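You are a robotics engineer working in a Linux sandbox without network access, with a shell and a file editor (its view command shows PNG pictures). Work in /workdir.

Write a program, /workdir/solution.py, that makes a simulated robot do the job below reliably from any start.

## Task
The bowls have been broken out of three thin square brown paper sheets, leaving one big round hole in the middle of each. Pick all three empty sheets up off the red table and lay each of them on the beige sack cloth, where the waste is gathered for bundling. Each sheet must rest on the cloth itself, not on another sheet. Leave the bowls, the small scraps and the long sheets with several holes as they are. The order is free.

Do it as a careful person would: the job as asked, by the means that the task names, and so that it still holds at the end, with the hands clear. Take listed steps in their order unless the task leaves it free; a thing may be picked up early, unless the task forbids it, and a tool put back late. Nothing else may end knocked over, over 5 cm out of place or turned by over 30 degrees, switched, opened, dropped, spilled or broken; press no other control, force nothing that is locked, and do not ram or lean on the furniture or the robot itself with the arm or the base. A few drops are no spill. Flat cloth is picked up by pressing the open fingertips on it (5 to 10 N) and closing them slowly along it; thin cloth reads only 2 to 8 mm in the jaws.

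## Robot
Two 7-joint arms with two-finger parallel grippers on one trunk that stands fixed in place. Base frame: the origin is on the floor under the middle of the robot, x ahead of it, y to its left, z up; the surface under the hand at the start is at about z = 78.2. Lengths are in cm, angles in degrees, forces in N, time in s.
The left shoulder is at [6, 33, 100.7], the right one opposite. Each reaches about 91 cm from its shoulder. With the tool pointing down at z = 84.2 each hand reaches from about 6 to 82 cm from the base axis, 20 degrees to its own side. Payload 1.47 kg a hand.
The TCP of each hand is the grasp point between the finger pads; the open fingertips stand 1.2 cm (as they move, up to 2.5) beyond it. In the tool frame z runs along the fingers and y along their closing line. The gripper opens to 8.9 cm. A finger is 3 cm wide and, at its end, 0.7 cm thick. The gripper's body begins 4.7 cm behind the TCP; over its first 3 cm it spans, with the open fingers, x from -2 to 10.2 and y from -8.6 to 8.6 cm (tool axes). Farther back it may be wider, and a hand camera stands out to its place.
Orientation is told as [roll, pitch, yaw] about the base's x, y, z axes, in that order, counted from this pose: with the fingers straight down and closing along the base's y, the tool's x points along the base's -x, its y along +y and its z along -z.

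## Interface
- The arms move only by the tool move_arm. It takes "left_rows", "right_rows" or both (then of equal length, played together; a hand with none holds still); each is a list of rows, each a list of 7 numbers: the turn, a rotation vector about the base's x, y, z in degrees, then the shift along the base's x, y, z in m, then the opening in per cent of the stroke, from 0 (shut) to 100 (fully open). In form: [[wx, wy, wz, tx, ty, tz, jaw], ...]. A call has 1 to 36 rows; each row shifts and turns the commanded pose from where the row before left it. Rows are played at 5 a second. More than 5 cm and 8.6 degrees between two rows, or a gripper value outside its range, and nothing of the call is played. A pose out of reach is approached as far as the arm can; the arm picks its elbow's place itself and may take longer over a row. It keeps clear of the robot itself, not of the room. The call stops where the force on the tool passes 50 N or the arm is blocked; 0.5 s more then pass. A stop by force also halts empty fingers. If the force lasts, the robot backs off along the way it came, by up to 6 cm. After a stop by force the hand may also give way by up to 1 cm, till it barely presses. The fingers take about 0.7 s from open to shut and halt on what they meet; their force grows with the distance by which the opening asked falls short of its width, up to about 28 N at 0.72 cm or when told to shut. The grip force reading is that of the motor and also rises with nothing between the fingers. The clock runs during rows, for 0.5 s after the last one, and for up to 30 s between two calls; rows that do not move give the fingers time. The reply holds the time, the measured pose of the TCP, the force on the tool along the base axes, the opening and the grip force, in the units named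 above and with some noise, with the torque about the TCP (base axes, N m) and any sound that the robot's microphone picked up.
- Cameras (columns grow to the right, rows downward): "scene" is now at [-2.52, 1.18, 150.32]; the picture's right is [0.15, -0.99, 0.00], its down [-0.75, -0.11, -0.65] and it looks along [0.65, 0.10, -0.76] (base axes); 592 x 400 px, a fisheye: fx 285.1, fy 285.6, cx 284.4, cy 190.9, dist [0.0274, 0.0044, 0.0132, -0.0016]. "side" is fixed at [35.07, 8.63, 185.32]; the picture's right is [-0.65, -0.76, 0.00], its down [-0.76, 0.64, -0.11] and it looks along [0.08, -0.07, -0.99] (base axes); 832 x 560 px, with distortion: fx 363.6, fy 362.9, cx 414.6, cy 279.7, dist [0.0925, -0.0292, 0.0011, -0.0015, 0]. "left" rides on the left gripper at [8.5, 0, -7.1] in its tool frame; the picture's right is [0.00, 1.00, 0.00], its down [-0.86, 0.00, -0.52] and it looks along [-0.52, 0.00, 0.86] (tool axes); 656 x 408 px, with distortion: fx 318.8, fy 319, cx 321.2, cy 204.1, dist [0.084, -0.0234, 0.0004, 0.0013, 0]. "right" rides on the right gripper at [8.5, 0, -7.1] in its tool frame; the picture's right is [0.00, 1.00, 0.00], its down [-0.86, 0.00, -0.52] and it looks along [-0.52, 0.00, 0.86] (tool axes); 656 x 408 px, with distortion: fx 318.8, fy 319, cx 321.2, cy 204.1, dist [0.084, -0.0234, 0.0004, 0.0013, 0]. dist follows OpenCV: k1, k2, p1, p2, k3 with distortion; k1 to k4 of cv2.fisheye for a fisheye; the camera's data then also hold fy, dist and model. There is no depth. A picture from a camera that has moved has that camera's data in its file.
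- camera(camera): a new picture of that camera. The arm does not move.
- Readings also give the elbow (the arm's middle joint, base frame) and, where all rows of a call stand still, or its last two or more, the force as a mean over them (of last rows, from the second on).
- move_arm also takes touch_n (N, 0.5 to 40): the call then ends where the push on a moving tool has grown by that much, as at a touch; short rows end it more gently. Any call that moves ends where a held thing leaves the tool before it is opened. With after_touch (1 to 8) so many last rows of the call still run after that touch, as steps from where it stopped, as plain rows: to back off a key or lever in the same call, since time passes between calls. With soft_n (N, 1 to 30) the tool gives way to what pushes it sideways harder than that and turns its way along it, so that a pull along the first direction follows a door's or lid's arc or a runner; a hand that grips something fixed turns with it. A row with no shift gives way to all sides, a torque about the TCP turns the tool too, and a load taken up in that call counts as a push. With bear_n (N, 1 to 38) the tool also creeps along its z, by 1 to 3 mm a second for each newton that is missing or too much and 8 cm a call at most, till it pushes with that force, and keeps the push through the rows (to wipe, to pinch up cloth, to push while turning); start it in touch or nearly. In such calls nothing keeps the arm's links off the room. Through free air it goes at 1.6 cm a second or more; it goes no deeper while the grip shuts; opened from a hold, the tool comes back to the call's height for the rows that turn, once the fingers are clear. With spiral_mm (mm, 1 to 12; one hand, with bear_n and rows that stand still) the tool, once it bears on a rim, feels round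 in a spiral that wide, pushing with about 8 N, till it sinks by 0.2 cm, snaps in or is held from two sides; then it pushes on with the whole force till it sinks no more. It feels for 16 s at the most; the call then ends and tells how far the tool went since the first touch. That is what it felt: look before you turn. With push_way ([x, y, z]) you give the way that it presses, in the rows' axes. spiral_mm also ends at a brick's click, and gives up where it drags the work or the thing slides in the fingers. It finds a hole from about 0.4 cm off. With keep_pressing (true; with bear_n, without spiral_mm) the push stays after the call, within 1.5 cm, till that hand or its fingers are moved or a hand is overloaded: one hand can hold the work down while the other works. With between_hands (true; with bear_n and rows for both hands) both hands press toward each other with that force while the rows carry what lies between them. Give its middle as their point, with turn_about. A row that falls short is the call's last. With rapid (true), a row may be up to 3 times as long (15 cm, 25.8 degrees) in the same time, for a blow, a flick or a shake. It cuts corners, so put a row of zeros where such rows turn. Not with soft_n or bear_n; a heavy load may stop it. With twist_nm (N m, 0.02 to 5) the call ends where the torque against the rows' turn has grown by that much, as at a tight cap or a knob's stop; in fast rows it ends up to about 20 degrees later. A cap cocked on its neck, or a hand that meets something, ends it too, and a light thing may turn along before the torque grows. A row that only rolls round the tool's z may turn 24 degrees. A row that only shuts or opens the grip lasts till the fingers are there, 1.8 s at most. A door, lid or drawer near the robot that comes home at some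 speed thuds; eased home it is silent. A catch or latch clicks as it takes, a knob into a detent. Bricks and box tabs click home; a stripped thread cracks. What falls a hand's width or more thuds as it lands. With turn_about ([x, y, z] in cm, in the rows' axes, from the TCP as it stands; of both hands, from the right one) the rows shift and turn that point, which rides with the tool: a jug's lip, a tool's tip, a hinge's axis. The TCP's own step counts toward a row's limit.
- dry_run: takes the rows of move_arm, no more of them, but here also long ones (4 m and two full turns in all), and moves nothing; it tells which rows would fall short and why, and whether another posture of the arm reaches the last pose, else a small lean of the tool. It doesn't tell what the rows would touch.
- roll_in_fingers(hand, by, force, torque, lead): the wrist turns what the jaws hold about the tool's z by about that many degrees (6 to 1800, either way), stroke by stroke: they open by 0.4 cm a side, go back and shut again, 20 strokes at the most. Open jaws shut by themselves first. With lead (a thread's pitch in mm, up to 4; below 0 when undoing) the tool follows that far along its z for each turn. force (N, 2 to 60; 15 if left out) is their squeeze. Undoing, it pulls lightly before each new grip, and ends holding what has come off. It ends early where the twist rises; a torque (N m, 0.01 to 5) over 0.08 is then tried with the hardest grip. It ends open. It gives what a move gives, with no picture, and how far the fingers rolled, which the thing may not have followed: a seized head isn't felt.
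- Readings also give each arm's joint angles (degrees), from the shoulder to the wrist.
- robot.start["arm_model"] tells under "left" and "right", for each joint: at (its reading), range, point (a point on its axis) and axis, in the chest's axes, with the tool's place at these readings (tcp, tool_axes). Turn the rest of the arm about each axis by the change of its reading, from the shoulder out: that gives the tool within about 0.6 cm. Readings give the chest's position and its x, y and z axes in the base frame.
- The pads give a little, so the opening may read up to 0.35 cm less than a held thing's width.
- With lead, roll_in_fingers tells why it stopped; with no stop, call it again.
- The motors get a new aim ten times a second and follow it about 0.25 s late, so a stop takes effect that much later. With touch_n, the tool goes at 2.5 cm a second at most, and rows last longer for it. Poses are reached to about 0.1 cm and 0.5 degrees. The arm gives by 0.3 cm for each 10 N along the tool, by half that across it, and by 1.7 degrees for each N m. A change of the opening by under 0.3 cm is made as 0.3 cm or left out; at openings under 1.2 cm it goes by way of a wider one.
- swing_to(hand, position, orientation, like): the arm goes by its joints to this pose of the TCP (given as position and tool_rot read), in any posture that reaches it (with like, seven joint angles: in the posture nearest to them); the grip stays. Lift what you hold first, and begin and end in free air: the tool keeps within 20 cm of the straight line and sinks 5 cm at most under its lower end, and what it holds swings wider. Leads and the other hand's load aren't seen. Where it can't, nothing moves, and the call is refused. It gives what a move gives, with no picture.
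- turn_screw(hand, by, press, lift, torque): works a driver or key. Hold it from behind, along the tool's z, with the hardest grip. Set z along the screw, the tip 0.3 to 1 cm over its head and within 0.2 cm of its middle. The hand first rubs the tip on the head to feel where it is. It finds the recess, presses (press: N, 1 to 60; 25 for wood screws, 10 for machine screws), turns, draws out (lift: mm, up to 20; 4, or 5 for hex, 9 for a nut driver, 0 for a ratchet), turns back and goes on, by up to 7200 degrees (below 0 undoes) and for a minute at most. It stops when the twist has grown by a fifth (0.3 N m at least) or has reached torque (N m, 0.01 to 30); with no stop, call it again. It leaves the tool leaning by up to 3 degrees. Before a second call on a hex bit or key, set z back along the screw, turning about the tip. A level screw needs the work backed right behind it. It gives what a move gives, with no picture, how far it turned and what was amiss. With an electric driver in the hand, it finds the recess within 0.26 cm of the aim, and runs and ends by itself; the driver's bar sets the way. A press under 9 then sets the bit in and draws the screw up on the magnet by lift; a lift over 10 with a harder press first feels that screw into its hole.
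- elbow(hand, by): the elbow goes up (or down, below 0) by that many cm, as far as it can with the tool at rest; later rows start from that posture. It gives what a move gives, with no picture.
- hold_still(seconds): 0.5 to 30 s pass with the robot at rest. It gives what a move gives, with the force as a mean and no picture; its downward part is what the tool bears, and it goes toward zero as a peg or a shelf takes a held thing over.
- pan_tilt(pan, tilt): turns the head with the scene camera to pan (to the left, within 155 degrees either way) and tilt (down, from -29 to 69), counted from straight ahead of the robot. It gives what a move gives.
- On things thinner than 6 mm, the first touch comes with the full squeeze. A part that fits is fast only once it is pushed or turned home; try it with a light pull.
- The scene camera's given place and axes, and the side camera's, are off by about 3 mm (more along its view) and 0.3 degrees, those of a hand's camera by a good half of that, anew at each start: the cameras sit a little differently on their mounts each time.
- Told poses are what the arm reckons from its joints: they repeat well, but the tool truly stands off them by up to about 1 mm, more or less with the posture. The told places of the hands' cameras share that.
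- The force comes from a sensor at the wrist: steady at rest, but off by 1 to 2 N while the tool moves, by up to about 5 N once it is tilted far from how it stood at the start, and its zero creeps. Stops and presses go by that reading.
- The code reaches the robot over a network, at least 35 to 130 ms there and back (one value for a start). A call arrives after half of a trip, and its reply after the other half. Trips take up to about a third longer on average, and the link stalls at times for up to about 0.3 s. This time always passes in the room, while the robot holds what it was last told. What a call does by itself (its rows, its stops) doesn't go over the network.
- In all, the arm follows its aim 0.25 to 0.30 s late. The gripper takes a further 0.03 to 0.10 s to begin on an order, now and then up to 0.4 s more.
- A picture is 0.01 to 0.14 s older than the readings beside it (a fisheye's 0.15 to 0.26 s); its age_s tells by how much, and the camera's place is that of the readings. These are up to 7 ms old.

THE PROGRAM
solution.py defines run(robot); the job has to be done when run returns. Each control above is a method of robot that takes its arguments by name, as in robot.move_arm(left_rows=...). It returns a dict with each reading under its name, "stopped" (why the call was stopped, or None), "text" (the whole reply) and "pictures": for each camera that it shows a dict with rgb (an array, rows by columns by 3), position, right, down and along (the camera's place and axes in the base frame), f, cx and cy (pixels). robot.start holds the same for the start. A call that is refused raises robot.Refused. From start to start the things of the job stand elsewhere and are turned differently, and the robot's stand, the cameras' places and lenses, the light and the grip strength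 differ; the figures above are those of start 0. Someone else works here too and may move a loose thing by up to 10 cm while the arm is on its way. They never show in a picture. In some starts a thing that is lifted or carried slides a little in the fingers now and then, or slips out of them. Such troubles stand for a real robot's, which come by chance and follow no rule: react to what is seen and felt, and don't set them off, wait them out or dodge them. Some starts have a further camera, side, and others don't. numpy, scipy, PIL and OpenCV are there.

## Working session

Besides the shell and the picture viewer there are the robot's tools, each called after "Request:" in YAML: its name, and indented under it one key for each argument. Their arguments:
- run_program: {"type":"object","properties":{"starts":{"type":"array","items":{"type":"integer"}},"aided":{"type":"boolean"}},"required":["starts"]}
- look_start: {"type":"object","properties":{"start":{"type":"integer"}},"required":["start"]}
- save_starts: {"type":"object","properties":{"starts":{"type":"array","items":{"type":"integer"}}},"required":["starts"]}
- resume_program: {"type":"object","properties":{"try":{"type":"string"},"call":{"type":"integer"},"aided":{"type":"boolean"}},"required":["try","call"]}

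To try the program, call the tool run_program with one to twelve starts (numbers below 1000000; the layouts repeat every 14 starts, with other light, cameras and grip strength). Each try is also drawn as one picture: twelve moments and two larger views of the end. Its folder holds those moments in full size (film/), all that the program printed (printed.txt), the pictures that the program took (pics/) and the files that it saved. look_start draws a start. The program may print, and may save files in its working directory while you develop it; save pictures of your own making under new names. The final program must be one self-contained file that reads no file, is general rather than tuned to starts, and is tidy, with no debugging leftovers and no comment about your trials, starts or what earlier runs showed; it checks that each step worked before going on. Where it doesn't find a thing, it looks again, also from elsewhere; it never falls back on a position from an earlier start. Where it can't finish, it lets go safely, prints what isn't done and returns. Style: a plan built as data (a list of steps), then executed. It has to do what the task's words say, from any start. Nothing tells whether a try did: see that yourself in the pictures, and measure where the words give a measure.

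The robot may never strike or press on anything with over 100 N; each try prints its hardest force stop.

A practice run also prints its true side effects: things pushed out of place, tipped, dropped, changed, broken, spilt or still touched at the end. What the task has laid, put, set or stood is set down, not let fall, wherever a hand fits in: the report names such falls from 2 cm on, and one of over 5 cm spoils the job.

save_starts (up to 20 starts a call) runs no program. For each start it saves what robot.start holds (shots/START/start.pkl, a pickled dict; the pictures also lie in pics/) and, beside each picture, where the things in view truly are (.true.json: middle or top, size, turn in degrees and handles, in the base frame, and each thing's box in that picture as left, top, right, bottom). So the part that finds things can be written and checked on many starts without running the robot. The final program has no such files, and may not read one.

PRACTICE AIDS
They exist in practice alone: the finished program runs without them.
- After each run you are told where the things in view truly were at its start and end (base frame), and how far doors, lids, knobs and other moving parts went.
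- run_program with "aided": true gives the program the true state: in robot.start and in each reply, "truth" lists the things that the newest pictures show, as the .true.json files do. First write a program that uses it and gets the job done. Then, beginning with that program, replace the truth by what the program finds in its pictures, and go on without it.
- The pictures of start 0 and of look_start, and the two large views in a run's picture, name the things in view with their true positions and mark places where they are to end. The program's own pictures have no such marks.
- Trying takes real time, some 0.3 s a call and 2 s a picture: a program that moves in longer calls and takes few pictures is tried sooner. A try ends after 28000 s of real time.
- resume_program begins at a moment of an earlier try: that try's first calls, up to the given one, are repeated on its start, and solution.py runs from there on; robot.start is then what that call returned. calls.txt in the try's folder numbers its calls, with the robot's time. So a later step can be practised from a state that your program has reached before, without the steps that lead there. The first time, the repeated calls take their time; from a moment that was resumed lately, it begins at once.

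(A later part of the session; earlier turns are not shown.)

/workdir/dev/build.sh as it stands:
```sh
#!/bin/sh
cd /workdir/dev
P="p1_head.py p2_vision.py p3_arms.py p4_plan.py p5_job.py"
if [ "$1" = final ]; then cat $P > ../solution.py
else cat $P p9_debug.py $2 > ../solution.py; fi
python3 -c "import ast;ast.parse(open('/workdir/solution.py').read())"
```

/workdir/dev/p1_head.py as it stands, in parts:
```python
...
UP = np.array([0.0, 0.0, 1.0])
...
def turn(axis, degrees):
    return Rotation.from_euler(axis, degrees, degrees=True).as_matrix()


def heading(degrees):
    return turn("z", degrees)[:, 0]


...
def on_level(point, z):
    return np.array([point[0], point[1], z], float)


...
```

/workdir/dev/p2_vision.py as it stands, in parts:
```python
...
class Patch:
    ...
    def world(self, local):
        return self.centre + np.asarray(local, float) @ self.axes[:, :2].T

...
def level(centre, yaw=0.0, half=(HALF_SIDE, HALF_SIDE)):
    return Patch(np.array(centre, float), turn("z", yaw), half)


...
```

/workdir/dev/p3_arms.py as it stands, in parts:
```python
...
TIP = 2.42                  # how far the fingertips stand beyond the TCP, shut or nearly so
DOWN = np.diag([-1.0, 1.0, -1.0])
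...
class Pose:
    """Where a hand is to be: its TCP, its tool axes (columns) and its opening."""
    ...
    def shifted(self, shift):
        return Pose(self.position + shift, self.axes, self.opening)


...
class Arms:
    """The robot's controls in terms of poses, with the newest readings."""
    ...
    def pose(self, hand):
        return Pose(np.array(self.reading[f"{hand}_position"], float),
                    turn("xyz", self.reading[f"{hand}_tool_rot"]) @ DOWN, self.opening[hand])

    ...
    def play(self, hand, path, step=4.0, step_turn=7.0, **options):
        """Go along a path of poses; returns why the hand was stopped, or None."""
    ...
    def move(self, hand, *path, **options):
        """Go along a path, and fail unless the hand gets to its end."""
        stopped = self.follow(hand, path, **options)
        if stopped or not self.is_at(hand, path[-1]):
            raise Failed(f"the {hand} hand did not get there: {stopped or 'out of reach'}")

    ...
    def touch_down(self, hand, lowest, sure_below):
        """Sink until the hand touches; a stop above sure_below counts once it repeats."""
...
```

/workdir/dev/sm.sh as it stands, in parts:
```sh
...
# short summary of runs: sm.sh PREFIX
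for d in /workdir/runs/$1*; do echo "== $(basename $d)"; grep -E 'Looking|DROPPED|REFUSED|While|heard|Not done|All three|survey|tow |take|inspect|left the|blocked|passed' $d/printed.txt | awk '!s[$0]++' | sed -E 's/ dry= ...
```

Request:
run_program:
  starts: [22,21,5,6]
  aided: true

```text
start 22: the program ran to its end; ended at 286 s after 164 calls; force stops 0; side effects: none; picture: runs/023_start22/film.png
truly, at the start (base frame, cm): pressed paper sheet middle [33.6, 22.9, 78.5], turned -158.0 degrees; sack cloth middle [75.7, -25.9, 79.0], its own corners [[64.3, 5.0, 78.3], [49.2, -39.8, 78.5], [86.3, -57.5, 79.4], [102.5, -9.9, 78.8]], 94% lying open; pressed paper sheet middle [37.2, -1.9, 78.4], turned 74.0 degrees; pressed paper sheet middle [36.2, -37.8, 78.5], turned 14.0 degrees; paper offcut middle [56.3, 21.8, 78.7], turned -89.0 degrees; paper offcut middle [59.6, 19.4, 78.5], turned -86.0 degrees; paper offcut middle [60.1, 23.7, 78.7], turned -90.0 degrees; paper offcut middle [55.2, 27.3, 78.5], turned -90.0 degrees; long paper trimming middle [58.6, 26.0, 79.2], its own corners [[51.8, 31.6, 79.0], [55.0, 27.0, 79.6], [66.0, 21.0, 78.5], [52.9, 32.5, 78.9]], 100% lying open; paper offcut middle [58.4, 27.4, 78.9], turned -89.0 degrees; paper offcut middle [57.4, 28.0, 78.7], turned -90.0 degrees; paper offcut middle [57.0, 31.6, 80.9], turned -99.0 degrees; paper offcut middle [65.4, 26.3, 80.6], turned -90.0 degrees
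truly, at the end (base frame, cm): pressed paper sheet middle [64.5, -23.3, 81.0], turned 169.0 degrees; sack cloth middle [75.6, -25.9, 78.9], its own corners [[64.3, 5.0, 78.3], [49.1, -40.4, 78.5], [86.3, -57.5, 79.1], [102.6, -9.9, 78.9]], 95% lying open; pressed paper sheet middle [80.9, -42.0, 80.2], turned 76.0 degrees; pressed paper sheet middle [89.4, -18.4, 79.6], turned -20.0 degrees; kitchen scale tare button middle [29.4, 68.5, 80.1], slid to -0.0 (shut 0.0, open 0.2); kitchen scale middle [38.0, 74.0, 79.1], turned -90.0 degrees
truly, parts that move: kitchen scale tare button slides from 0 (shut) to 2 (open) mm: -0 at the start, -0 to -0 on the way, -0 at the end
                                                                                                                                                                                                                                                                                                                                                                                                                                                                                                                                                                                                                                                                                                                                                                                                                                                                                                                                                                                                                                                                                                                                                                                                                                                                                                                                                                                                                                                                                                                                                                                                                                                                                                                                                                               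                                                                                                                                                                                                                                                                                                                                                                                                                                                                                                                                                                                                                                                                                            
DROPPED k=0 f=0.59 P(65.0,-23.7,81.0 y-10 t0)
Looking again: test drop
All three sheets lie on the cloth, side by side.

start 21: the program ran to its end; ended at 589 s after 350 calls; force stops 0; side effects: pressed sheet on the floor; sack cloth was pushed out of place; picture: runs/023_start21/film.png
truly, at the start (base frame, cm): pressed paper sheet middle [37.8, 30.3, 78.5], turned -31.0 degrees; sack cloth middle [80.7, -30.9, 79.0], its own corners [[69.3, 0.0, 78.3], [54.2, -44.8, 78.5], [91.3, -62.5, 79.4], [107.5, -14.9, 78.8]], 94% lying open; pressed paper sheet middle [38.7, -10.1, 78.4], turned -152.0 degrees; pressed paper sheet middle [42.8, -42.8, 78.5], turned 78.0 degrees; paper offcut middle [61.3, 16.8, 78.7], turned -89.0 degrees; paper offcut middle [60.2, 22.3, 78.5], turned -90.0 degrees; paper offcut middle [64.6, 14.4, 78.5], turned -86.0 degrees; long paper trimming middle [63.6, 21.0, 79.2], its own corners [[56.8, 26.6, 79.0], [60.0, 22.0, 79.6], [71.0, 16.0, 78.5], [57.9, 27.5, 78.9]], 100% lying open; paper offcut middle [65.1, 18.7, 78.7], turned -90.0 degrees;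 paper offcut middle [62.4, 23.0, 78.7], turned -90.0 degrees; paper offcut middle [63.4, 22.4, 78.9], turned -89.0 degrees; paper offcut middle [62.0, 26.6, 80.9], turned -99.0 degrees; paper offcut middle [61.6, 27.9, 78.4], turned -90.0 degrees; paper offcut middle [70.4, 21.3, 80.6], turned -90.0 degrees
truly, at the end (base frame, cm): pressed paper sheet middle [56.8, -19.0, 79.8], turned -94.0 degrees; sack cloth middle [47.1, -5.7, 78.8], its own corners [[29.8, 22.5, 78.3], [24.1, -26.3, 77.3], [64.4, -34.1, 79.1], [70.2, 15.9, 78.8]], 97% lying open; pressed paper sheet middle [35.6, -14.9, 80.2], turned 177.0 degrees; pressed paper sheet middle [27.5, 29.2, 0.4], turned 103.0 degrees; kitchen scale tare button middle [34.4, 63.5, 80.1], slid to -0.0 (shut 0.0, open 0.2); kitchen scale middle [43.0, 69.0, 79.1], turned -90.0 degrees
truly, parts that move: kitchen scale tare button slides from 0 (shut) to 2 (open) mm: -0 at the start, -0 to -0 on the way, -0 at the end
                                                                                                                                                                                                                                                                                                                                                                                                                                                                                                                                                                                                                                                                                                                                                                                                                                                                                                                                                                                                                                                                                                                                                                                                                                                                                                                                                                                                                                                           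                                                                                                                                                                                                                                                                                                                                                                                                                                                                                                                                                                                                                                                               
Looking again: no further sheet is to be seen that has a free place on the cloth
Looking again: no further sheet is to be seen that has a free place on the cloth
Looking again: no further sheet is to be seen that has a free place on the cloth
Looking again: no further sheet is to be seen that has a free place on the cloth
Looking again: no further sheet is to be seen that has a free place on the cloth
Not done: only 2 of 3 sheets lie well on the cloth.

start 5: the program ran to its end; ended at 1503 s after 755 calls; force stops 0; side effects: pressed sheet on the floor; pressed sheet is still touched; picture: runs/023_start5/film.png
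truly, at the start (base frame, cm): pressed paper sheet middle [35.9, 25.0, 78.5], turned -97.0 degrees; sack cloth middle [75.7, -25.9, 79.0], its own corners [[64.3, 5.0, 78.3], [49.2, -39.8, 78.5], [86.3, -57.5, 79.4], [102.5, -9.9, 78.8]], 94% lying open; pressed paper sheet middle [35.5, -4.7, 78.4], turned -122.0 degrees; pressed paper sheet middle [36.8, -33.9, 78.5], turned 168.0 degrees; paper offcut middle [56.3, 21.8, 78.7], turned -89.0 degrees; paper offcut middle [59.6, 19.4, 78.5], turned -86.0 degrees; paper offcut middle [60.1, 23.7, 78.7], turned -90.0 degrees; paper offcut middle [55.2, 27.3, 78.5], turned -90.0 degrees; long paper trimming middle [58.6, 26.0, 79.2], its own corners [[51.8, 31.6, 79.0], [55.0, 27.0, 79.6], [66.0, 21.0, 78.5], [52.9, 32.5, 78.9]], 100% lying open; mobile phone middle [71.7, -62.8, 78.6], turned -114.0 degrees; paper offcut middle [58.4, 27.4, 78.9], turned -89.0 degrees; paper offcut middle [57.4, 28.0, 78.7], turned -90.0 degrees; paper offcut middle [57.0, 31.6, 80.9], turned -99.0 degrees
truly, at the end (base frame, cm): pressed paper sheet middle [23.6, -2.8, 4.0], turned 10.0 degrees; sack cloth middle [75.5, -26.0, 78.8], its own corners [[64.3, 5.0, 78.3], [48.6, -41.0, 78.5], [86.3, -57.5, 79.0], [102.6, -9.9, 78.8]], 96% lying open; pressed paper sheet middle [75.5, -11.7, 80.1], turned 159.0 degrees; pressed paper sheet middle [81.0, -41.9, 80.0], turned 162.0 degrees; kitchen scale tare button middle [29.4, 68.5, 80.1], slid to -0.0 (shut 0.0, open 0.2); kitchen scale middle [38.0, 74.0, 79.1], turned -90.0 degrees
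truly, parts that move: kitchen scale tare button slides from 0 (shut) to 2 (open) mm: -0 at the start, -0 to -0 on the way, -0 at the end
                                                                                                                                                                                                                                                                                                                                                                                                                                                                                                                                                                                                                                                                                                                                                                                                                                                                                                                                                                                                                                                                                                                                                                                                                                                                                                                                                                                                                                                                                                                                                                                                                                                                                                                                                                                                                                                                                                                                                                                                                                                                                                                                                                                                    
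Looking again: the sheet does not follow the fingers
Looking again: the sheet has moved
Looking again: no further sheet is to be seen that has a free place on the cloth
Looking again: no further sheet is to be seen that has a free place on the cloth
Looking again: no further sheet is to be seen that has a free place on the cloth
Not done: only 2 of 3 sheets lie well on the cloth.

start 6: the program ran to its end; ended at 469 s after 302 calls; force stops 0; side effects: pressed sheet on the floor; picture: runs/023_start6/film.png
truly, at the start (base frame, cm): pressed paper sheet middle [39.3, 20.0, 78.5], turned -90.0 degrees; sack cloth middle [80.7, -25.9, 79.0], its own corners [[69.3, 5.0, 78.3], [54.2, -39.8, 78.5], [91.3, -57.5, 79.4], [107.5, -9.9, 78.8]], 94% lying open; pressed paper sheet middle [37.8, -4.3, 78.4], turned 171.0 degrees; pressed paper sheet middle [39.2, -41.3, 78.5], turned 170.0 degrees; paper offcut middle [61.3, 21.8, 78.7], turned -89.0 degrees; paper offcut middle [64.6, 19.4, 78.5], turned -86.0 degrees; paper offcut middle [60.2, 27.3, 78.5], turned -90.0 degrees; paper offcut middle [65.1, 23.7, 78.7], turned -90.0 degrees; long paper trimming middle [63.6, 26.0, 79.2], its own corners [[56.8, 31.6, 79.0], [60.0, 27.0, 79.6], [71.0, 21.0, 78.5], [57.9, 32.5, 78.9]], 100% lying open; paper offcut middle [62.4, 28.0, 78.7], turned -90.0 degrees; paper offcut middle [63.4, 27.4, 78.9], turned -89.0 degrees; paper offcut middle [62.0, 31.6, 80.9], turned -99.0 degrees; paper offcut middle [70.4, 26.3, 80.6], turned -90.0 degrees; paper offcut middle [61.6, 32.9, 78.4], turned -90.0 degrees
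truly, at the end (base frame, cm): pressed paper sheet middle [9.6, 23.4, 3.9], turned -109.0 degrees; sack cloth middle [80.6, -25.9, 78.9], its own corners [[69.3, 5.0, 78.3], [53.8, -40.1, 78.4], [91.2, -57.6, 79.0], [107.5, -9.9, 78.8]], 95% lying open; pressed paper sheet middle [86.4, -41.7, 80.1], turned 164.0 degrees; pressed paper sheet middle [65.0, -37.0, 80.4], turned 160.0 degrees; kitchen scale tare button middle [34.4, 68.5, 80.1], slid to -0.0 (shut 0.0, open 0.2); kitchen scale middle [43.0, 74.0, 79.1], turned -90.0 degrees
truly, parts that move: kitchen scale tare button slides from 0 (shut) to 2 (open) mm: -0 at the start, -0 to -0 on the way, -0 at the end
                                                                                                                                                                                                                                                                                                                                                                                                                                                                                                                                                                                                                                                                                                                                                                                                                                                                                                                                                                                                                                                                                                                                                                                                                                                                                                                                                                                                                                                                                                                                                                                                                                                                                                                                                                                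                                                                                                                                                                                                                                                                                                                                          
Looking again: no further sheet is to be seen that has a free place on the cloth
Looking again: no further sheet is to be seen that has a free place on the cloth
Looking again: no further sheet is to be seen that has a free place on the cloth
Looking again: no further sheet is to be seen that has a free place on the cloth
Looking again: no further sheet is to be seen that has a free place on the cloth
Not done: only 2 of 3 sheets lie well on the cloth.
```

```bash
cd /workdir; for s in 6 21; do echo "=== $s"; grep -v '^      \. ' runs/023_start$s/printed.txt | awk '/DROPPED/{p=1} p' | sed -E 's/ dry=[0-9]+//; s/ t0//g' | cut -c1-210 | head -42; done
```

```text
=== 6
DROPPED k=0 f=0.35 P(60.3,-13.2,82.4 y-9)
Looking again: test drop
  71.6 lay [] ->  
  71.6 let_go [] ->  
      TRUTH scene [((37.8, -4.3, 78.4), 171.0, 0), ((39.2, -41.3, 78.5), 170.0, 0), ((54.7, -11.9, 78.6), -95.0, 1)] [[80.6, -25.9, 79.0]]
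  83.2 survey [] ->  laid [] waiting [P(39.5,-41.0,78.5 y-10) P(55.2,-11.7,78.5 y-5) P(37.8,-3.9,78.5 y-11)] cloth P(80.9,-26.1,78.7 y-20 h20.0,25.2) edge [-0.0, 29.54] gaps [] margins []
  87.3 look_down [] ->  P(37.6,-4.1,78.5 y-12) edge 29.35 table 78.20
      TRUTH right [((35.5, 2.1, 78.4), 169.0, 0), ((39.2, -41.3, 78.5), 170.0, 0), ((54.3, -10.9, 78.5), -95.0, 0)] [[80.6, -25.9, 79.0]]
 103.3 look_down [] ->  P(35.4,2.4,78.5 y-11) edge 29.39 table 78.20
 103.3 tow [] ->  
      TRUTH right [((32.7, 12.0, 78.4), 170.0, 0), ((39.2, -41.3, 78.5), 170.0, 0), ((54.3, -10.9, 78.5), -95.0, 0)] [[80.6, -25.9, 79.0]]
 120.5 look_down [] ->  P(32.6,12.2,78.5 y-11) edge 29.37 table 78.20
 120.5 tow [] ->  
 137.3 take [] ->  H(8.4,0.0,-11) az 1 w 0.12
      TRUTH scene [((39.2, -41.3, 78.5), 170.0, 0), ((45.4, 1.6, 84.6), 171.0, 15), ((54.3, -10.9, 78.5), -95.0, 0)] [[80.6, -25.9, 79.0]]
 139.1 inspect [] ->  H(9.3,0.0,-11)P(45.6,1.9,84.5 y-10 t15)
 153.5 lay [] ->  
      TRUTH scene [((39.2, -41.3, 78.5), 170.0, 0), ((54.3, -10.9, 78.5), -95.0, 0), ((86.4, -41.7, 80.2), 164.0, 5)] [[80.6, -25.9, 78.9]]
 163.5 survey [] ->  laid [P(86.5,-41.7,80.0 y-17)] waiting [P(39.5,-41.0,78.5 y-10) P(54.6,-10.6,78.5 y-5)] cloth P(80.7,-25.9,78.7 y-20 h20.0,25.1) edge [-0.0, 29.41] gaps [] margins [-0.3]
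 166.4 look_down [] ->  P(54.3,-10.7,78.5 y-4) edge 29.37 table 78.20
      TRUTH right [((39.2, -41.3, 78.5), 170.0, 0), ((43.4, 0.9, 78.5), -93.0, 0), ((86.4, -41.7, 80.2), 164.0, 5)] [[80.6, -25.9, 78.9]]
 184.1 look_down [] ->  P(43.4,1.0,78.5 y-2) edge 29.37 table 78.20
 184.1 tow [] ->  
      TRUTH right [((6.9, 23.9, 4.0), -101.0, 24), ((39.2, -41.3, 78.5), 170.0, 0), ((86.4, -41.7, 80.2), 164.0, 5)] [[80.6, -25.9, 78.9]]
Looking again: the sheet is not where it should be
 201.4 let_go [] ->  
      TRUTH scene [((7.2, 23.9, 4.0), -101.0, 25), ((39.2, -41.3, 78.5), 170.0, 0), ((86.4, -41.7, 80.2), 164.0, 5)] [[80.6, -25.9, 78.9]]
      TRUTH right [((7.3, 23.9, 4.0), -101.0, 25), ((39.2, -41.3, 78.5), 170.0, 0), ((86.4, -41.7, 80.2), 164.0, 5)] [[80.6, -25.9, 78.9]]
 216.0 survey [] ->  laid [P(86.5,-41.7,80.0 y-17)] waiting [P(39.5,-41.0,78.5 y-10)] cloth P(80.6,-25.9,78.7 y-21 h19.9,25.2) edge [-0.0, 29.41] gaps [] margins [-0.5]
      TRUTH right [((7.3, 23.9, 4.0), -102.0, 25), ((39.2, -41.3, 78.5), 170.0, 0), ((86.4, -41.7, 80.2), 164.0, 5)] [[80.6, -25.9, 78.9]]
 219.1 look_down [] ->  P(39.3,-41.1,78.5 y-10) edge 29.28 table 78.20
      TRUTH right [((7.4, 23.9, 4.0), -102.0, 24), ((37.4, -23.3, 78.5), 176.0, 0), ((86.4, -41.7, 80.2), 164.0, 5)] [[80.6, -25.9, 78.9]]
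 239.0 look_down [] ->  P(37.4,-23.1,78.5 y-5) edge 29.35 table 78.20
 239.0 tow [] ->  
      TRUTH right [((7.5, 23.9, 4.0), -103.0, 24), ((35.0, -5.6, 78.5), 177.0, 0), ((86.4, -41.7, 80.2), 164.0, 5)] [[80.6, -25.9, 78.9]]
 259.0 look_down [] ->  P(35.0,-5.3,78.5 y-4) edge 29.39 table 78.20
 259.0 tow [] ->  
      TRUTH right [((7.6, 23.9, 4.0), -103.0, 24), ((35.0, -5.6, 78.5), 177.0, 0), ((86.4, -41.7, 80.2), 164.0, 5)] [[80.6, -25.9, 78.9]]
      TRUTH right [((7.7, 23.8, 4.0), -103.0, 24), ((32.4, 11.9, 78.5), 178.0, 0), ((86.4, -41.7, 80.2), 164.0, 5)] [[80.6, -25.9, 78.9]]
 279.0 look_down [] ->  P(32.4,12.2,78.5 y-3) edge 29.37 table 78.20
 279.0 tow [] ->  
 294.0 take [] ->  H(8.2,0.0,-3) az 0 w 0.12
=== 21
DROPPED k=2 f=0.81 P(73.7,-14.3,79.8 y-19)
Looking again: test drop
 298.5 lay [] ->  
 298.5 let_go [] ->  
      TRUTH scene [((67.4, -37.6, 80.4), 164.0, 3), ((68.3, -11.1, 79.6), 75.0, 7), ((87.0, -46.3, 79.8), -107.0, 3)] [[80.5, -31.0, 78.8]]
 308.2 survey [] ->  laid [P(86.7,-46.4,80.0 y-16) P(67.3,-37.8,80.0 y-17)] waiting [P(68.3,-11.5,79.7 y-14)] cloth P(80.8,-31.3,78.7 y-22 h19.9,25.3) edge [-0.0, 29.55] gaps [3.2] margins [-0.8, 0.4]
 312.5 look_down [] ->  P(68.2,-11.6,79.7 y-13) edge 29.52 table 78.21
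      TRUTH right [((67.4, -37.6, 80.4), 164.0, 3), ((68.1, -11.0, 79.5), 75.0, 6), ((87.0, -46.2, 79.9), -107.0, 3)] [[80.5, -31.0, 78.8]]
 337.9 look_down [] ->  P(68.0,-11.5,79.7 y-14) edge 29.52 table 78.21
 337.9 look_down [] ->  P(68.0,-11.5,79.7 y-14) edge 29.52 table 78.21
 337.9 tow [] ->  
      TRUTH right [((67.4, -37.6, 80.4), 164.0, 3), ((67.9, -10.9, 79.5), 74.0, 6), ((87.0, -46.2, 79.9), -107.0, 3)] [[80.5, -31.0, 78.8]]
 363.6 look_down [] ->  P(67.7,-11.3,79.7 y-14) edge 29.52 table 78.21
 363.6 look_down [] ->  P(67.7,-11.3,79.7 y-14) edge 29.52 table 78.21
 363.6 tow [] ->  
      TRUTH right [((67.4, -37.6, 80.4), 164.0, 3), ((67.8, -10.9, 79.3), 74.0, 5), ((87.0, -46.2, 79.9), -107.0, 4)] [[80.5, -31.0, 78.8]]
      TRUTH right [((47.8, 2.6, 79.4), 82.0, 6), ((50.8, -23.8, 80.2), 173.0, 2), ((71.4, -29.6, 79.9), -99.0, 3)] [[63.0, -15.5, 78.8]]
 385.8 look_down [] ->  P(48.3,2.4,78.5 y-7) edge 29.52 table 78.21
 385.8 tow [] ->  
      TRUTH right [((47.7, 2.6, 79.2), 82.0, 5), ((50.7, -23.8, 80.2), 173.0, 2), ((71.4, -29.6, 80.0), -99.0, 3)] [[63.0, -15.5, 78.8]]
      TRUTH right [((30.2, 13.3, 79.2), 85.0, 10), ((34.5, -12.3, 80.1), 177.0, 2), ((55.6, -16.5, 79.9), -95.0, 3)] [[46.2, -3.0, 78.8]]
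 405.0 look_down [] ->  P(30.9,13.2,78.5 y-4) edge 29.52 table 78.21
 405.0 tow [] ->  
      TRUTH right [((30.2, 13.4, 79.0), 84.0, 7), ((34.5, -12.3, 80.1), 177.0, 2), ((55.6, -16.4, 79.9), -95.0, 4)] [[46.1, -3.0, 78.7]]
      TRUTH right [((34.4, 10.7, 79.4), 81.0, 6), ((37.8, -15.2, 80.2), 174.0, 3), ((58.7, -20.3, 79.7), -97.0, 3)] [[49.8, -6.4, 78.8]]
 417.4 look_down [] ->  P(35.1,10.3,78.5 y-8) edge 29.50 table 78.21
 417.4 tow [] ->  
      TRUTH right [((34.3, 10.8, 79.1), 81.0, 6), ((37.8, -15.2, 80.2), 174.0, 3), ((58.7, -20.3, 79.7), -98.0, 3)] [[49.8, -6.4, 78.7]]
      TRUTH right [((29.2, 14.0, 79.1), 82.0, 11), ((33.5, -11.7, 80.0), 176.0, 3), ((54.6, -16.3, 79.7), -96.0, 3)] [[45.4, -2.7, 78.7]]
 430.5 look_down [] ->  P(30.0,13.9,78.5 y-7) edge 29.50 table 78.21
 430.5 tow [] ->  
      TRUTH right [((29.2, 14.1, 78.8), 81.0, 8), ((33.4, -11.7, 80.0), 176.0, 3), ((54.5, -16.3, 79.8), -96.0, 3)] [[45.4, -2.7, 78.7]]
      TRUTH right [((33.4, 10.9, 79.3), 80.0, 6), ((37.4, -15.3, 80.2), 173.0, 2), ((58.1, -21.0, 79.8), -99.0, 3)] [[49.6, -6.9, 78.8]]
 443.6 look_down [] ->  P(34.0,10.6,78.5 y-9) edge 29.50 table 78.21
 443.6 tow [] ->  
      TRUTH right [((33.2, 11.0, 79.0), 80.0, 6), ((37.4, -15.3, 80.2), 173.0, 2), ((58.1, -21.0, 79.9), -99.0, 3)] [[49.6, -6.9, 78.8]]
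      TRUTH right [((27.5, 29.2, 0.4), 103.0, 179), ((35.6, -14.9, 80.2), 177.0, 2), ((56.8, -19.0, 79.8), -94.0, 3)] [[47.1, -5.7, 78.8]]
Looking again: the sheet is not where it should be
 455.8 let_go [] ->  
 470.4 survey [] ->  laid [P(35.5,-14.9,80.0 y-4) P(56.4,-18.9,80.0 y-2)] waiting [] cloth P(46.6,-5.5,78.7 y-9 h20.9,25.3) edge [-0.0, 29.53] gaps [3.3] margins [1.9, -0.7]
Looking again: no further sheet is to be seen that has a free place on the cloth
 470.4 let_go [] ->  
```

```bash
cd /workdir; awk '/^ 166.4 look_down/{p=1} /^ 201.4 let_go/{exit} p' runs/023_start6/printed.txt | cut -c1-220; echo; awk '/^ 312.5 look_down/{p=1} /^ 385.8 look_down/{exit} p' runs/023_start21/printed.txt | cut -c1-220
```

```text
 166.4 look_down [] ->  P(54.3,-10.7,78.5 y-4 t0) edge 29.37 table 78.20 dry=4
      . 169.1 r [52.82, -9.32, 81.84] [-0.1, 0.3, -46.1] F[0.0, 0.2, -0.2] w0.0 q[44, 23, -18, 114, 10, 44, -114]  ['[54.3, -10.9, 78.5] -95.0 0']
      . 171.0 r [52.92, -9.33, 80.66] [-0.1, 0.3, -46.1] F[0.0, 0.1, 0.4] w0.0 q[43, 24, -17, 115, 11, 43, -115] touch ['[54.3, -10.9, 78.5] -95.0 0']
      . 179.6 r [39.78, 4.47, 80.66] [0.2, 0.0, -46.6] F[0.5, -1.5, 3.3] w0.0 q[58, 20, -11, 120, 6, 40, -89]  ['[43.4, 0.8, 78.5] -93.0 0']
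      . 181.0 r [41.15, 3.07, 84.64] [0.3, 0.0, -46.6] F[0.0, 0.0, -0.4] w0.0 q[57, 15, -12, 119, 4, 46, -91]  ['[43.4, 0.9, 78.5] -93.0 0']
      . 182.4 r [41.18, 3.1, 93.27] [0.1, 0.0, -46.6] F[0.1, 0.0, 0.1] w8.87 q[56, 8, -11, 113, 2, 59, -89]  ['[43.4, 0.9, 78.5] -93.0 0']
      . 184.1 rS [40.41, 0.61, 97.22] [0.1, -0.2, -0.1] F[0.1, 0.2, -0.2] w8.87 q[53, 2, -8, 114, 0, 64, -136]  ['[43.4, 0.9, 78.5] -93.0 0']
      TRUTH right [((39.2, -41.3, 78.5), 170.0, 0), ((43.4, 0.9, 78.5), -93.0, 0), ((86.4, -41.7, 80.2), 164.0, 5)] [[80.6, -25.9, 78.9]]
 184.1 look_down [] ->  P(43.4,1.0,78.5 y-2 t0) edge 29.37 table 78.20 dry=4
 184.1 tow [] ->   dry=4
      . 186.7 r [42.02, 2.39, 81.79] [-0.3, 0.3, -45.4] F[-0.1, 0.6, -0.4] w0.0 q[57, 19, -13, 119, 7, 43, -95]  ['[43.4, 0.9, 78.5] -93.0 0']
      . 188.6 r [42.03, 2.46, 80.67] [-0.3, 0.3, -45.4] F[0.2, 0.0, 0.1] w0.0 q[56, 20, -12, 120, 7, 41, -95] touch ['[43.4, 0.9, 78.5] -93.0 0']
      . 196.9 r [28.96, 15.74, 80.66] [0.1, -0.1, -45.3] F[0.6, -2.1, 3.5] w0.0 q[70, 25, -6, 112, 3, 43, -72]  ['[25.1, 13.0, 76.0] -101.0 33']
      . 198.4 r [30.36, 14.3, 84.58] [0.1, 0.0, -45.4] F[-0.1, 0.4, -0.3] w0.0 q[68, 20, -6, 112, 3, 48, -74]  ['[26.5, 13.8, 75.3] -104.0 53']
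      . 199.6 r [30.36, 14.23, 93.2] [0.3, 0.0, -45.6] F[0.0, 0.1, -0.4] w8.87 q[70, 13, -8, 106, 2, 60, -73]  
      . 201.4 rS [29.64, 11.97, 97.22] [0.2, 0.0, 0.2] F[0.2, 0.4, 0.0] w8.87 q[93, 8, -32, 108, 5, 65, -122]  
      TRUTH right [((6.9, 23.9, 4.0), -101.0, 24), ((39.2, -41.3, 78.5), 170.0, 0), ((86.4, -41.7, 80.2), 164.0, 5)] [[80.6, -25.9, 78.9]]
Looking again: the sheet is not where it should be

 312.5 look_down [] ->  P(68.2,-11.6,79.7 y-13 t0) edge 29.52 table 78.21 dry=6
      . 316.4 r [66.25, -10.61, 81.82] [5.9, -0.3, -69.4] F[0.2, 0.1, 0.1] w0.0 q[153, -73, -100, 84, -76, 77, -55]  ['[68.2, -11.1, 79.4] 75.0 6']
      . 318.3 r [66.3, -10.59, 80.75] [5.8, -0.3, -69.4] F[0.0, 0.1, 0.8] w0.0 q[153, -74, -101, 84, -76, 76, -55] touch ['[68.1, -11.1, 79.3] 75.0 5']
      . 329.1 r [45.77, 3.05, 81.44] [5.4, -0.1, -69.9] F[0.0, -0.1, 0.1] w0.0 q[158, -67, -96, 111, -76, 74, -23]  
      . 330.6 r [47.54, 1.94, 85.51] [5.6, 0.1, -69.8] F[0.2, 0.3, 0.0] w0.0 q[155, -65, -93, 109, -72, 77, -27]  
      . 331.6 r [47.46, 1.97, 93.23] [5.7, 0.3, -69.8] F[0.5, 0.2, -0.2] w8.89 q[155, -61, -85, 105, -65, 84, -30]  
      . 334.9 rS [47.37, 0.23, 97.18] [0.0, 0.0, 0.1] F[0.3, -0.3, 0.5] w8.89 q[47, 12, -9, 102, 2, 67, -143]  
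      TRUTH right [((67.4, -37.6, 80.4), 164.0, 3), ((68.1, -11.0, 79.5), 75.0, 6), ((87.0, -46.2, 79.9), -107.0, 3)] [[80.5, -31.0, 78.8]]
      . 337.9 rS [57.56, -13.8, 105.12] [-0.1, 1.3, 14.7] F[0.4, 0.0, 0.2] w8.89 q[149, -61, -76, 78, -62, 109, -139]  ['[68.1, -11.0, 79.5] 75.0 6']
 337.9 look_down [] ->  P(68.0,-11.5,79.7 y-14 t0) edge 29.52 table 78.21 dry=6
 337.9 look_down [] ->  P(68.0,-11.5,79.7 y-14 t0) edge 29.52 table 78.21 dry=6
 337.9 tow [] ->   dry=6
      . 341.8 r [66.14, -10.43, 81.97] [5.3, -0.2, -69.6] F[0.2, 0.4, 0.0] w0.0 q[154, -74, -100, 83, -76, 78, -55]  ['[68.1, -11.0, 79.5] 75.0 6']
      . 343.8 r [66.12, -10.48, 80.75] [5.3, -0.2, -69.5] F[0.1, 0.0, 0.5] w0.0 q[154, -75, -100, 84, -77, 77, -55] touch ['[67.9, -11.0, 79.3] 74.0 5']
      . 354.6 r [45.78, 3.09, 81.51] [5.3, -0.2, -69.5] F[0.5, 0.0, -0.1] w0.0 q[158, -68, -96, 111, -76, 75, -24]  
      . 356.0 r [47.46, 2.02, 85.51] [5.4, -0.1, -69.5] F[0.1, 0.0, -0.2] w0.0 q[156, -66, -92, 109, -72, 78, -28]  
      . 357.1 r [47.43, 2.0, 93.19] [5.5, 0.1, -69.6] F[0.5, 0.3, -0.2] w8.89 q[155, -61, -85, 104, -66, 85, -30]  
      . 360.4 rS [47.4, 0.25, 97.17] [0.0, 0.3, 0.1] F[0.0, 0.0, -0.1] w8.89 q[47, 12, -10, 102, 2, 67, -143]  
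      TRUTH right [((67.4, -37.6, 80.4), 164.0, 3), ((67.9, -10.9, 79.5), 74.0, 6), ((87.0, -46.2, 79.9), -107.0, 3)] [[80.5, -31.0, 78.8]]
      . 363.6 rS [57.51, -13.72, 105.18] [0.0, 1.6, 14.4] F[0.4, 0.3, -0.1] w8.89 q[149, -61, -76, 78, -62, 110, -139]  ['[67.9, -10.9, 79.5] 74.0 6']
 363.6 look_down [] ->  P(67.7,-11.3,79.7 y-14 t0) edge 29.52 table 78.21 dry=6
 363.6 look_down [] ->  P(67.7,-11.3,79.7 y-14 t0) edge 29.52 table 78.21 dry=6
 363.6 tow [] ->   dry=6
      . 367.3 r [65.92, -10.31, 81.76] [4.9, 0.0, -69.2] F[0.2, 0.1, -0.2] w0.0 q[154, -73, -101, 84, -75, 78, -56]  ['[67.8, -10.9, 79.4] 74.0 6']
      . 369.1 r [65.99, -10.34, 80.76] [5.0, -0.1, -69.2] F[0.2, 0.2, 0.9] w0.0 q[154, -74, -101, 84, -75, 77, -56] touch ['[67.8, -10.9, 79.3] 74.0 5']
      TRUTH right [((67.4, -37.6, 80.4), 164.0, 3), ((67.8, -10.9, 79.3), 74.0, 5), ((87.0, -46.2, 79.9), -107.0, 4)] [[80.5, -31.0, 78.8]]
      . 379.9 r [45.52, 3.21, 80.77] [5.0, 0.0, -69.1] F[1.3, -0.4, 2.7] w0.0 q[158, -68, -98, 112, -76, 73, -24]  ['[47.9, 2.6, 79.1] 82.0 4']
      . 381.4 r [47.18, 1.96, 84.71] [5.0, 0.0, -69.2] F[0.3, 0.2, -0.2] w0.0 q[156, -65, -94, 110, -72, 76, -28]  ['[47.8, 2.6, 79.4] 82.0 6']
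      . 382.7 r [47.19, 2.0, 93.21] [5.1, 0.1, -69.2] F[0.6, 0.1, -0.3] w8.89 q[155, -60, -86, 104, -64, 84, -31]  ['[47.8, 2.6, 79.4] 82.0 6']
      . 385.8 rS [47.11, 0.31, 97.2] [0.1, -0.2, -0.1] F[0.5, -0.2, 0.3] w8.89 q[48, 11, -9, 103, 2, 66, -142]  ['[47.8, 2.6, 79.4] 82.0 6']
      TRUTH right [((47.8, 2.6, 79.4), 82.0, 6), ((50.8, -23.8, 80.2), 173.0, 2), ((71.4, -29.6, 79.9), -99.0, 3)] [[63.0, -15.5, 78.8]]
```

```bash
cd /workdir; grep -v '^      \. ' runs/023_start5/printed.txt | awk '/DROPPED/{p=1} p' | grep -v TRUTH | sed -E 's/ dry=[0-9]+//; s/ t0//g' | grep -v ' tow \[' | awk '!s[$0]++' | cut -c1-190 | awk 'NR<22 || /Looking|survey|take/' | head -50
```

```text
DROPPED k=0 f=0.83 P(74.8,-34.2,79.7 y-21)
Looking again: test drop
  76.4 lay [] ->  
  76.4 let_go [] ->  
  85.2 survey [] ->  laid [P(74.6,-34.7,80.0 y-20)] waiting [P(36.9,-33.4,78.5 y-13) P(35.6,-4.3,78.5 y-32)] cloth P(75.7,-26.3,78.7 y-20 h20.2,25.1) edge [0.0, 24.32] gaps [] margins [8.0]
  89.1 look_down [] ->  P(35.4,-4.8,78.5 y-33) edge 24.35 table 78.23
 104.8 look_down [] ->  P(32.4,1.9,78.5 y-33) edge 24.44 table 78.23
 122.7 look_down [] ->  P(27.8,12.1,78.5 y-33) edge 24.38 table 78.23
 137.1 take [] ->  H(8.9,0.0,22) az 34 w 0.2
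 139.0 inspect [] ->  H(10.1,0.5,19)P(40.8,2.6,84.4 y19 t15)
 152.2 lay [] ->  
 161.7 survey [] ->  laid [P(75.1,-12.6,80.0 y-17)] waiting [P(74.5,-34.7,80.0 y-20) P(36.9,-33.4,78.5 y-13)] cloth P(75.6,-26.3,78.7 y-21 h20.3,25.1) edge [0.0, 24.35] gaps [] margins [3.2]
 165.3 look_down [] ->  P(74.7,-34.8,80.0 y-19) edge 24.38 table 78.23
 187.0 look_down [] ->  P(57.7,-22.3,79.9 y-36) edge 24.38 table 78.23
 208.5 look_down [] ->  P(57.5,-22.4,79.9 y-37) edge 24.38 table 78.23
 229.4 look_down [] ->  P(57.3,-22.3,79.9 y-38) edge 24.38 table 78.23
 250.1 look_down [] ->  P(57.3,-22.4,79.9 y-38) edge 24.38 table 78.23
 270.9 look_down [] ->  P(57.2,-22.4,79.9 y-38) edge 24.38 table 78.23
 292.1 look_down [] ->  P(57.1,-22.3,79.9 y-38) edge 24.38 table 78.23
 313.3 look_down [] ->  P(57.1,-22.3,79.8 y-39) edge 24.38 table 78.23
 333.8 look_down [] ->  P(56.9,-22.3,79.8 y-39) edge 24.38 table 78.23
Looking again: the sheet does not follow the fingers
 381.1 survey [] ->  laid [] waiting [P(56.7,-22.3,79.8 y-39) P(75.1,-11.8,80.0 y-21) P(36.9,-33.4,78.5 y-13)] cloth P(75.4,-26.3,78.7 y-20 h20.4,25.1) edge [0.0, 24.35] gaps [] margins []
 587.8 survey [] ->  laid [] waiting [P(56.4,-22.2,79.8 y-40) P(75.1,-11.9,80.0 y-21) P(36.9,-33.4,78.5 y-13)] cloth P(75.4,-26.4,78.7 y-20 h20.4,25.2) edge [0.0, 24.35] gaps [] margins []
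 789.4 survey [] ->  laid [] waiting [P(75.2,-11.8,80.0 y-21) P(56.1,-21.8,79.7 y-40) P(36.9,-33.4,78.5 y-13)] cloth P(75.4,-26.3,78.7 y-20 h20.3,25.2) edge [0.0, 24.35] gaps [] margins []
 989.8 survey [] ->  laid [P(75.1,-11.6,80.0 y-21)] waiting [P(55.9,-21.6,79.7 y-39) P(36.9,-33.4,78.5 y-13)] cloth P(75.3,-26.0,78.7 y-20 h20.3,25.0) edge [0.0, 24.35] gaps [] margins [2.7]
1199.8 survey [] ->  laid [P(75.3,-11.8,80.0 y-21)] waiting [P(56.1,-21.9,79.7 y-39) P(36.9,-33.4,78.5 y-13)] cloth P(75.7,-26.3,78.7 y-20 h20.4,25.2) edge [0.0, 24.35] gaps [] margins [2.8]
Looking again: the sheet has moved
1342.8 survey [] ->  laid [P(75.2,-11.8,80.0 y-21)] waiting [P(36.9,-33.4,78.5 y-13)] cloth P(75.4,-26.4,78.7 y-20 h20.3,25.2) edge [0.0, 24.38] gaps [] margins [2.5]
1416.3 take [] ->  H(8.2,0.0,-0) az 0 w 0.12
1452.9 survey [] ->  laid [P(80.5,-41.7,80.0 y-18) P(75.2,-11.8,80.0 y-21)] waiting [] cloth P(75.4,-26.3,78.7 y-20 h20.4,25.2) edge [0.0, 24.3] gaps [8.7] margins [1.1, 2.7]
Looking again: no further sheet is to be seen that has a free place on the cloth
1470.0 survey [] ->  laid [P(75.3,-11.8,80.0 y-21) P(80.6,-41.8,80.0 y-18)] waiting [] cloth P(75.5,-26.4,78.7 y-20 h20.4,25.2) edge [0.0, 24.3] gaps [8.8] margins [2.7, 1.1]
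1486.1 survey [] ->  laid [P(80.6,-41.7,80.0 y-18) P(75.2,-11.8,80.0 y-21)] waiting [] cloth P(75.5,-26.3,78.7 y-20 h20.4,25.1) edge [0.0, 24.3] gaps [8.8] margins [1.1, 2.6]
1502.5 survey [] ->  laid [P(80.6,-41.8,80.0 y-18) P(75.2,-11.8,80.0 y-21)] waiting [] cloth P(75.6,-26.4,78.7 y-20 h20.4,25.2) edge [0.0, 24.3] gaps [8.8] margins [1.2, 2.6]
```

```bash
cd /workdir; awk '$2>185 && $2<200' runs/023_start6/calls.txt | cut -c1-80; cd dev; cat > e13.py <<'E'


def run(robot):
    arms=Arms(robot); arms.opening['right']=0.0
    now=arms.pose('right'); z=now.position[2]-0.05
    way=heading(134.6); end=np.array([28.96,15.74,z])
    path=[Pose(on_level(now.position,z),now.axes,0.0), Pose(end-8*way,now.axes,0.0)]
    arms.play('right',path,touch_n=15.0)
    for k in np.arange(7,-0.1,-1.0):
        arms.play('right',[Pose(end-k*way,now.axes,0.0)],touch_n=15.0)
E
./build.sh debug e13.py; cd ..; python3 - <<'E'
import re,glob,numpy as np
# final tows of earlier runs: course, finger end relative to the edge, true sheet afterwards
rows=[]
for f in sorted(glob.glob('/workdir/runs/0[12][1389]_start*/printed.txt')):
    if not re.search(r'0(18|19|21|23)_',f): continue
    L=open(f).read().split('\n'); edge=None
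    for i,l in enumerate(L):
        m=re.search(r'look_down.* edge ([\d.]+)',l)
        if m: edge=float(m.group(1))
        if ' touch ' in l and l.startswith('      . ') and 'w0.0' in l:
            nx=[x for x in L[i+1:i+4] if x.startswith('      . ')]
            if not nx or ' touch ' in nx[0]: continue
            g=lambda s:np.array(eval(re.search(r'[lr] (\[[^]]*\])',s).group(1)))
            try: a,b=g(l),g(nx[0])
            except Exception: continue
            if edge and b[0]-edge<3.5:
                F=eval(re.search(r'F(\[[^]]*\])',nx[0]).group(1)); t=re.search(r"\['(\[[^]]*\]) (\S+) (\d+)",nx[0])
                c=np.degrees(np.arctan2(*(b-a)[1::-1]))%360
                rows.append((round(b[0]-edge,1),round(c),F[2],round(eval(t.group(1))[0]-edge,1) if t else None,t.group(3) if t else None,f.split('/')[-2]))
rows.sort()
print(len(rows))
for r in rows:
    if r[0]<1.6: print(r)
E
```

```text
101 186.7 s move_arm
102 188.6 s move_arm
103 188.7 s camera
104 196.9 s move_arm
105 198.4 s move_arm
106 199.6 s move_arm
80
(np.float64(-2.1), 180, 0.2, 0.2, '8', '023_start21')
(np.float64(-2.1), 196, 3.4, 2.7, '0', '023_start6')
(np.float64(-2.0), 178, 3.0, 3.3, '0', '019_start13')
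(np.float64(-2.0), 197, 2.9, 2.8, '0', '018_start6')
(np.float64(-1.9), 167, 0.1, 3.3, '0', '021_start14')
(np.float64(-1.9), 173, 1.3, 3.1, '0', '021_start15')
(np.float64(-1.9), 186, 0.0, 3.1, '0', '018_start5')
(np.float64(-1.9), 193, 1.1, 3.2, '0', '018_start8')
(np.float64(-1.8), 171, 0.5, 4.8, '5', '019_start13')
(np.float64(-1.8), 179, -0.1, 3.2, '0', '021_start20')
(np.float64(-1.8), 203, 1.3, 3.4, '0', '019_start9')
(np.float64(-1.7), 200, 2.5, 3.5, '6', '021_start20')
(np.float64(-1.4), 150, 1.2, 3.5, '0', '019_start10')
(np.float64(-1.4), 206, -0.2, 3.6, '0', '021_start23')
(np.float64(-1.3), 149, 2.6, 0.7, '8', '023_start21')
(np.float64(-1.2), 211, 0.6, 3.6, '0', '021_start16')
(np.float64(-1.2), 212, 3.5, 3.6, '9', '021_start19')
(np.float64(-1.1), 146, 2.5, -0.2, '8', '023_start21')
(np.float64(-1.1), 207, 3.9, 4.2, '6', '018_start8')
(np.float64(-1.1), 214, 3.7, 3.2, '0', '021_start17')
(np.float64(-1.1), 214, 4.0, 3.0, '0', '023_start5')
(np.float64(-0.7), 220, 4.0, 3.5, '0', '021_start18')
(np.float64(-0.6), 207, 3.4, 4.2, '0', '021_start22')
(np.float64(-0.5), 207, 3.4, 4.3, '0', '023_start22')
(np.float64(-0.4), 134, 3.9, 3.1, '0', '021_start20')
(np.float64(-0.4), 135, 3.5, -4.3, '33', '023_start6')
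(np.float64(0.1), 127, 3.8, 3.5, '0', '021_start16')
(np.float64(0.2), 125, 4.8, 3.2, '12', '023_start22')
(np.float64(0.3), 124, 3.5, 3.0, '0', '018_start8')
(np.float64(0.3), 124, 4.3, 2.9, '0', '021_start17')
(np.float64(0.3), 125, 4.9, 3.0, '0', '021_start22')
(np.float64(0.3), 235, 5.2, 3.4, '0', '019_start12')
(np.float64(0.8), 117, 3.7, 3.1, '0', '019_start12')
(np.float64(0.8), 126, 4.0, 4.0, '0', '019_start11')
(np.float64(0.8), 242, 4.8, 3.6, '0', '018_start4')
(np.float64(0.9), 115, 4.0, 3.4, '0', '023_start5')
(np.float64(1.0), 116, 4.0, 3.5, '0', '021_start19')
(np.float64(1.1), 115, 4.2, 3.6, '0', '018_start5')
(np.float64(1.2), 109, 4.1, 2.7, '0', '018_start4')
(np.float64(1.2), 247, 3.0, 3.7, '0', '019_start13')
(np.float64(1.5), 251, 2.3, 3.0, '0', '019_start10')
(np.float64(1.5), 323, -1.3, 1.7, '37', '023_start5')
```

Request:
resume_program:
  try: "023_start6"
  call: 103
  aided: true

```text
start 6: the program ran to its end; ended at 204 s after 9 calls; force stops 0; side effects: none; picture: runs/024_start6/film.png
truly, at the start (base frame, cm): pressed paper sheet middle [39.3, 20.0, 78.5], turned -90.0 degrees; sack cloth middle [80.7, -25.9, 79.0], its own corners [[69.3, 5.0, 78.3], [54.2, -39.8, 78.5], [91.3, -57.5, 79.4], [107.5, -9.9, 78.8]], 94% lying open; pressed paper sheet middle [37.8, -4.3, 78.4], turned 171.0 degrees; pressed paper sheet middle [39.2, -41.3, 78.5], turned 170.0 degrees; paper offcut middle [61.3, 21.8, 78.7], turned -89.0 degrees; paper offcut middle [64.6, 19.4, 78.5], turned -86.0 degrees; paper offcut middle [60.2, 27.3, 78.5], turned -90.0 degrees; paper offcut middle [65.1, 23.7, 78.7], turned -90.0 degrees; long paper trimming middle [63.6, 26.0, 79.2], its own corners [[56.8, 31.6, 79.0], [60.0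, 27.0, 79.6], [71.0, 21.0, 78.5], [57.9, 32.5, 78.9]], 100% lying open; paper offcut middle [62.4, 28.0, 78.7], turned -90.0 degrees; paper offcut middle [63.4, 27.4, 78.9], turned -89.0 degrees; paper offcut middle [62.0, 31.6, 80.9], turned -99.0 degrees; paper offcut middle [70.4, 26.3, 80.6], turned -90.0 degrees; paper offcut middle [61.6, 32.9, 78.4], turned -90.0 degrees
truly, at the end (base frame, cm): pressed paper sheet middle [29.4, 11.8, 78.6], turned -89.0 degrees; sack cloth middle [80.6, -25.9, 78.9], its own corners [[69.3, 5.0, 78.3], [54.2, -40.0, 78.5], [91.3, -57.5, 79.1], [107.5, -9.9, 78.8]], 94% lying open; pressed paper sheet middle [86.4, -41.7, 80.2], turned 164.0 degrees; pressed paper sheet middle [39.2, -41.3, 78.5], turned 170.0 degrees; paper offcut middle [61.3, 21.8, 78.7], turned -89.0 degrees; paper offcut middle [60.2, 27.3, 78.5], turned -90.0 degrees; kitchen scale tare button middle [34.4, 68.5, 80.1], slid to -0.0 (shut 0.0, open 0.2); paper offcut middle [64.6, 19.4, 78.5], turned -86.0 degrees; paper offcut middle [62.4, 28.0, 78.7], turned -90.0 degrees; long paper trimming middle [63.6, 26.0, 79.2], its own corners [[56.8, 31.6, 79.0], [60.0, 27.0, 79.6], [71.0, 21.0, 78.5], [57.9, 32.5, 78.9]], 100% lying open; paper offcut middle [65.1, 23.7, 78.7], turned -90.0 degrees; paper offcut middle [63.4, 27.4, 78.9], turned -89.0 degrees; paper offcut middle [62.0, 31.6, 80.9], turned -99.0 degrees; paper offcut middle [61.6, 32.9, 78.4], turned -90.0 degrees; kitchen scale middle [43.0, 74.0, 79.1], turned -90.0 degrees; paper offcut middle [70.4, 26.3, 80.6], turned -90.0 degrees
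truly, parts that move: kitchen scale tare button slides from 0 (shut) to 2 (open) mm: -0 at the start, -0 to -0 on the way, -0 at the end
      . 195.2 r [34.6, 10.04, 80.67] [0.0, 0.1, -45.4] F[0.5, -1.4, 2.9] w0.0 q[71, 22, -16, 117, 9, 42, -85]  ['[38.1, 6.2, 78.5] -91.0 0']
      . 196.3 r [33.88, 10.74, 80.67] [0.0, 0.1, -45.3] F[1.3, -1.6, 3.5] w0.0 q[72, 23, -15, 117, 9, 42, -83]  ['[37.4, 6.9, 78.5] -91.0 0']
      . 197.3 r [33.18, 11.47, 80.65] [0.0, 0.0, -45.4] F[1.5, -3.3, 6.0] w0.0 q[73, 23, -15, 116, 9, 42, -82]  ['[36.7, 7.7, 78.5] -91.0 0']
      . 198.4 r [32.5, 12.27, 80.67] [-0.2, 0.3, -45.4] F[2.1, -1.3, 5.0] w0.0 q[73, 24, -14, 115, 9, 42, -81]  ['[36.0, 8.4, 78.5] -91.0 0']
      . 199.4 r [31.77, 12.91, 80.65] [0.3, 0.4, -45.0] F[1.7, -1.7, 7.0] w0.0 q[74, 24, -14, 115, 9, 42, -80]  ['[35.4, 9.2, 78.5] -90.0 0']
      . 200.4 r [31.11, 13.48, 80.65] [-0.3, 0.1, -45.8] F[2.5, -3.6, 7.2] w0.0 q[74, 24, -14, 114, 8, 43, -78]  ['[34.7, 9.7, 78.5] -90.0 0']
      . 201.5 r [30.33, 14.43, 80.65] [0.2, 0.1, -45.3] F[2.4, -2.7, 8.7] w0.0 q[77, 25, -15, 113, 9, 43, -78]  ['[33.9, 10.7, 78.5] -90.0 0']
      . 202.5 r [29.74, 14.95, 80.65] [0.1, 0.1, -44.8] F[3.5, -3.5, 9.2] w0.0 q[78, 25, -15, 113, 9, 43, -78]  ['[33.4, 11.2, 78.5] -89.0 0']
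      . 203.6 r [29.05, 15.68, 80.65] [-0.1, 0.1, -45.5] F[3.5, -3.9, 9.3] w0.0 q[78, 26, -14, 112, 9, 44, -76]  ['[29.5, 11.8, 78.5] -89.0 9']
```

```bash
cd /workdir/dev; cat > e14.py <<'E'


def run(robot):
    arms=Arms(robot); table=78.22
    sheet=level([43.4,0.9,78.45],-3)
    p=sheet.world([6.9,6.9]); axes=turn('z',-45-3)@DOWN
    f=lambda q,z:Pose(on_level(q,z),axes,0.0)
    arms.move('right',f(p,table+TIP+6),f(p,table+TIP+1.2),step=3.0)
    arms.touch_down('right',table+TIP-2,table+TIP+0.3)
    z=arms.pose('right').position[2]
    for d,dz in (([-4,0,0],0.05),([-4,5,0],0.05),([-8,5,0],0.15),([-11,5,0],0.15)):
        arms.play('right',[f(arms.pose('right').position,z-dz),f(p+d,z-dz)],touch_n=15.0)
    arms.play('right',[arms.pose('right').shifted(3*UP)],step=1.0)
E
./build.sh debug e14.py
```

```text
(no output)
```

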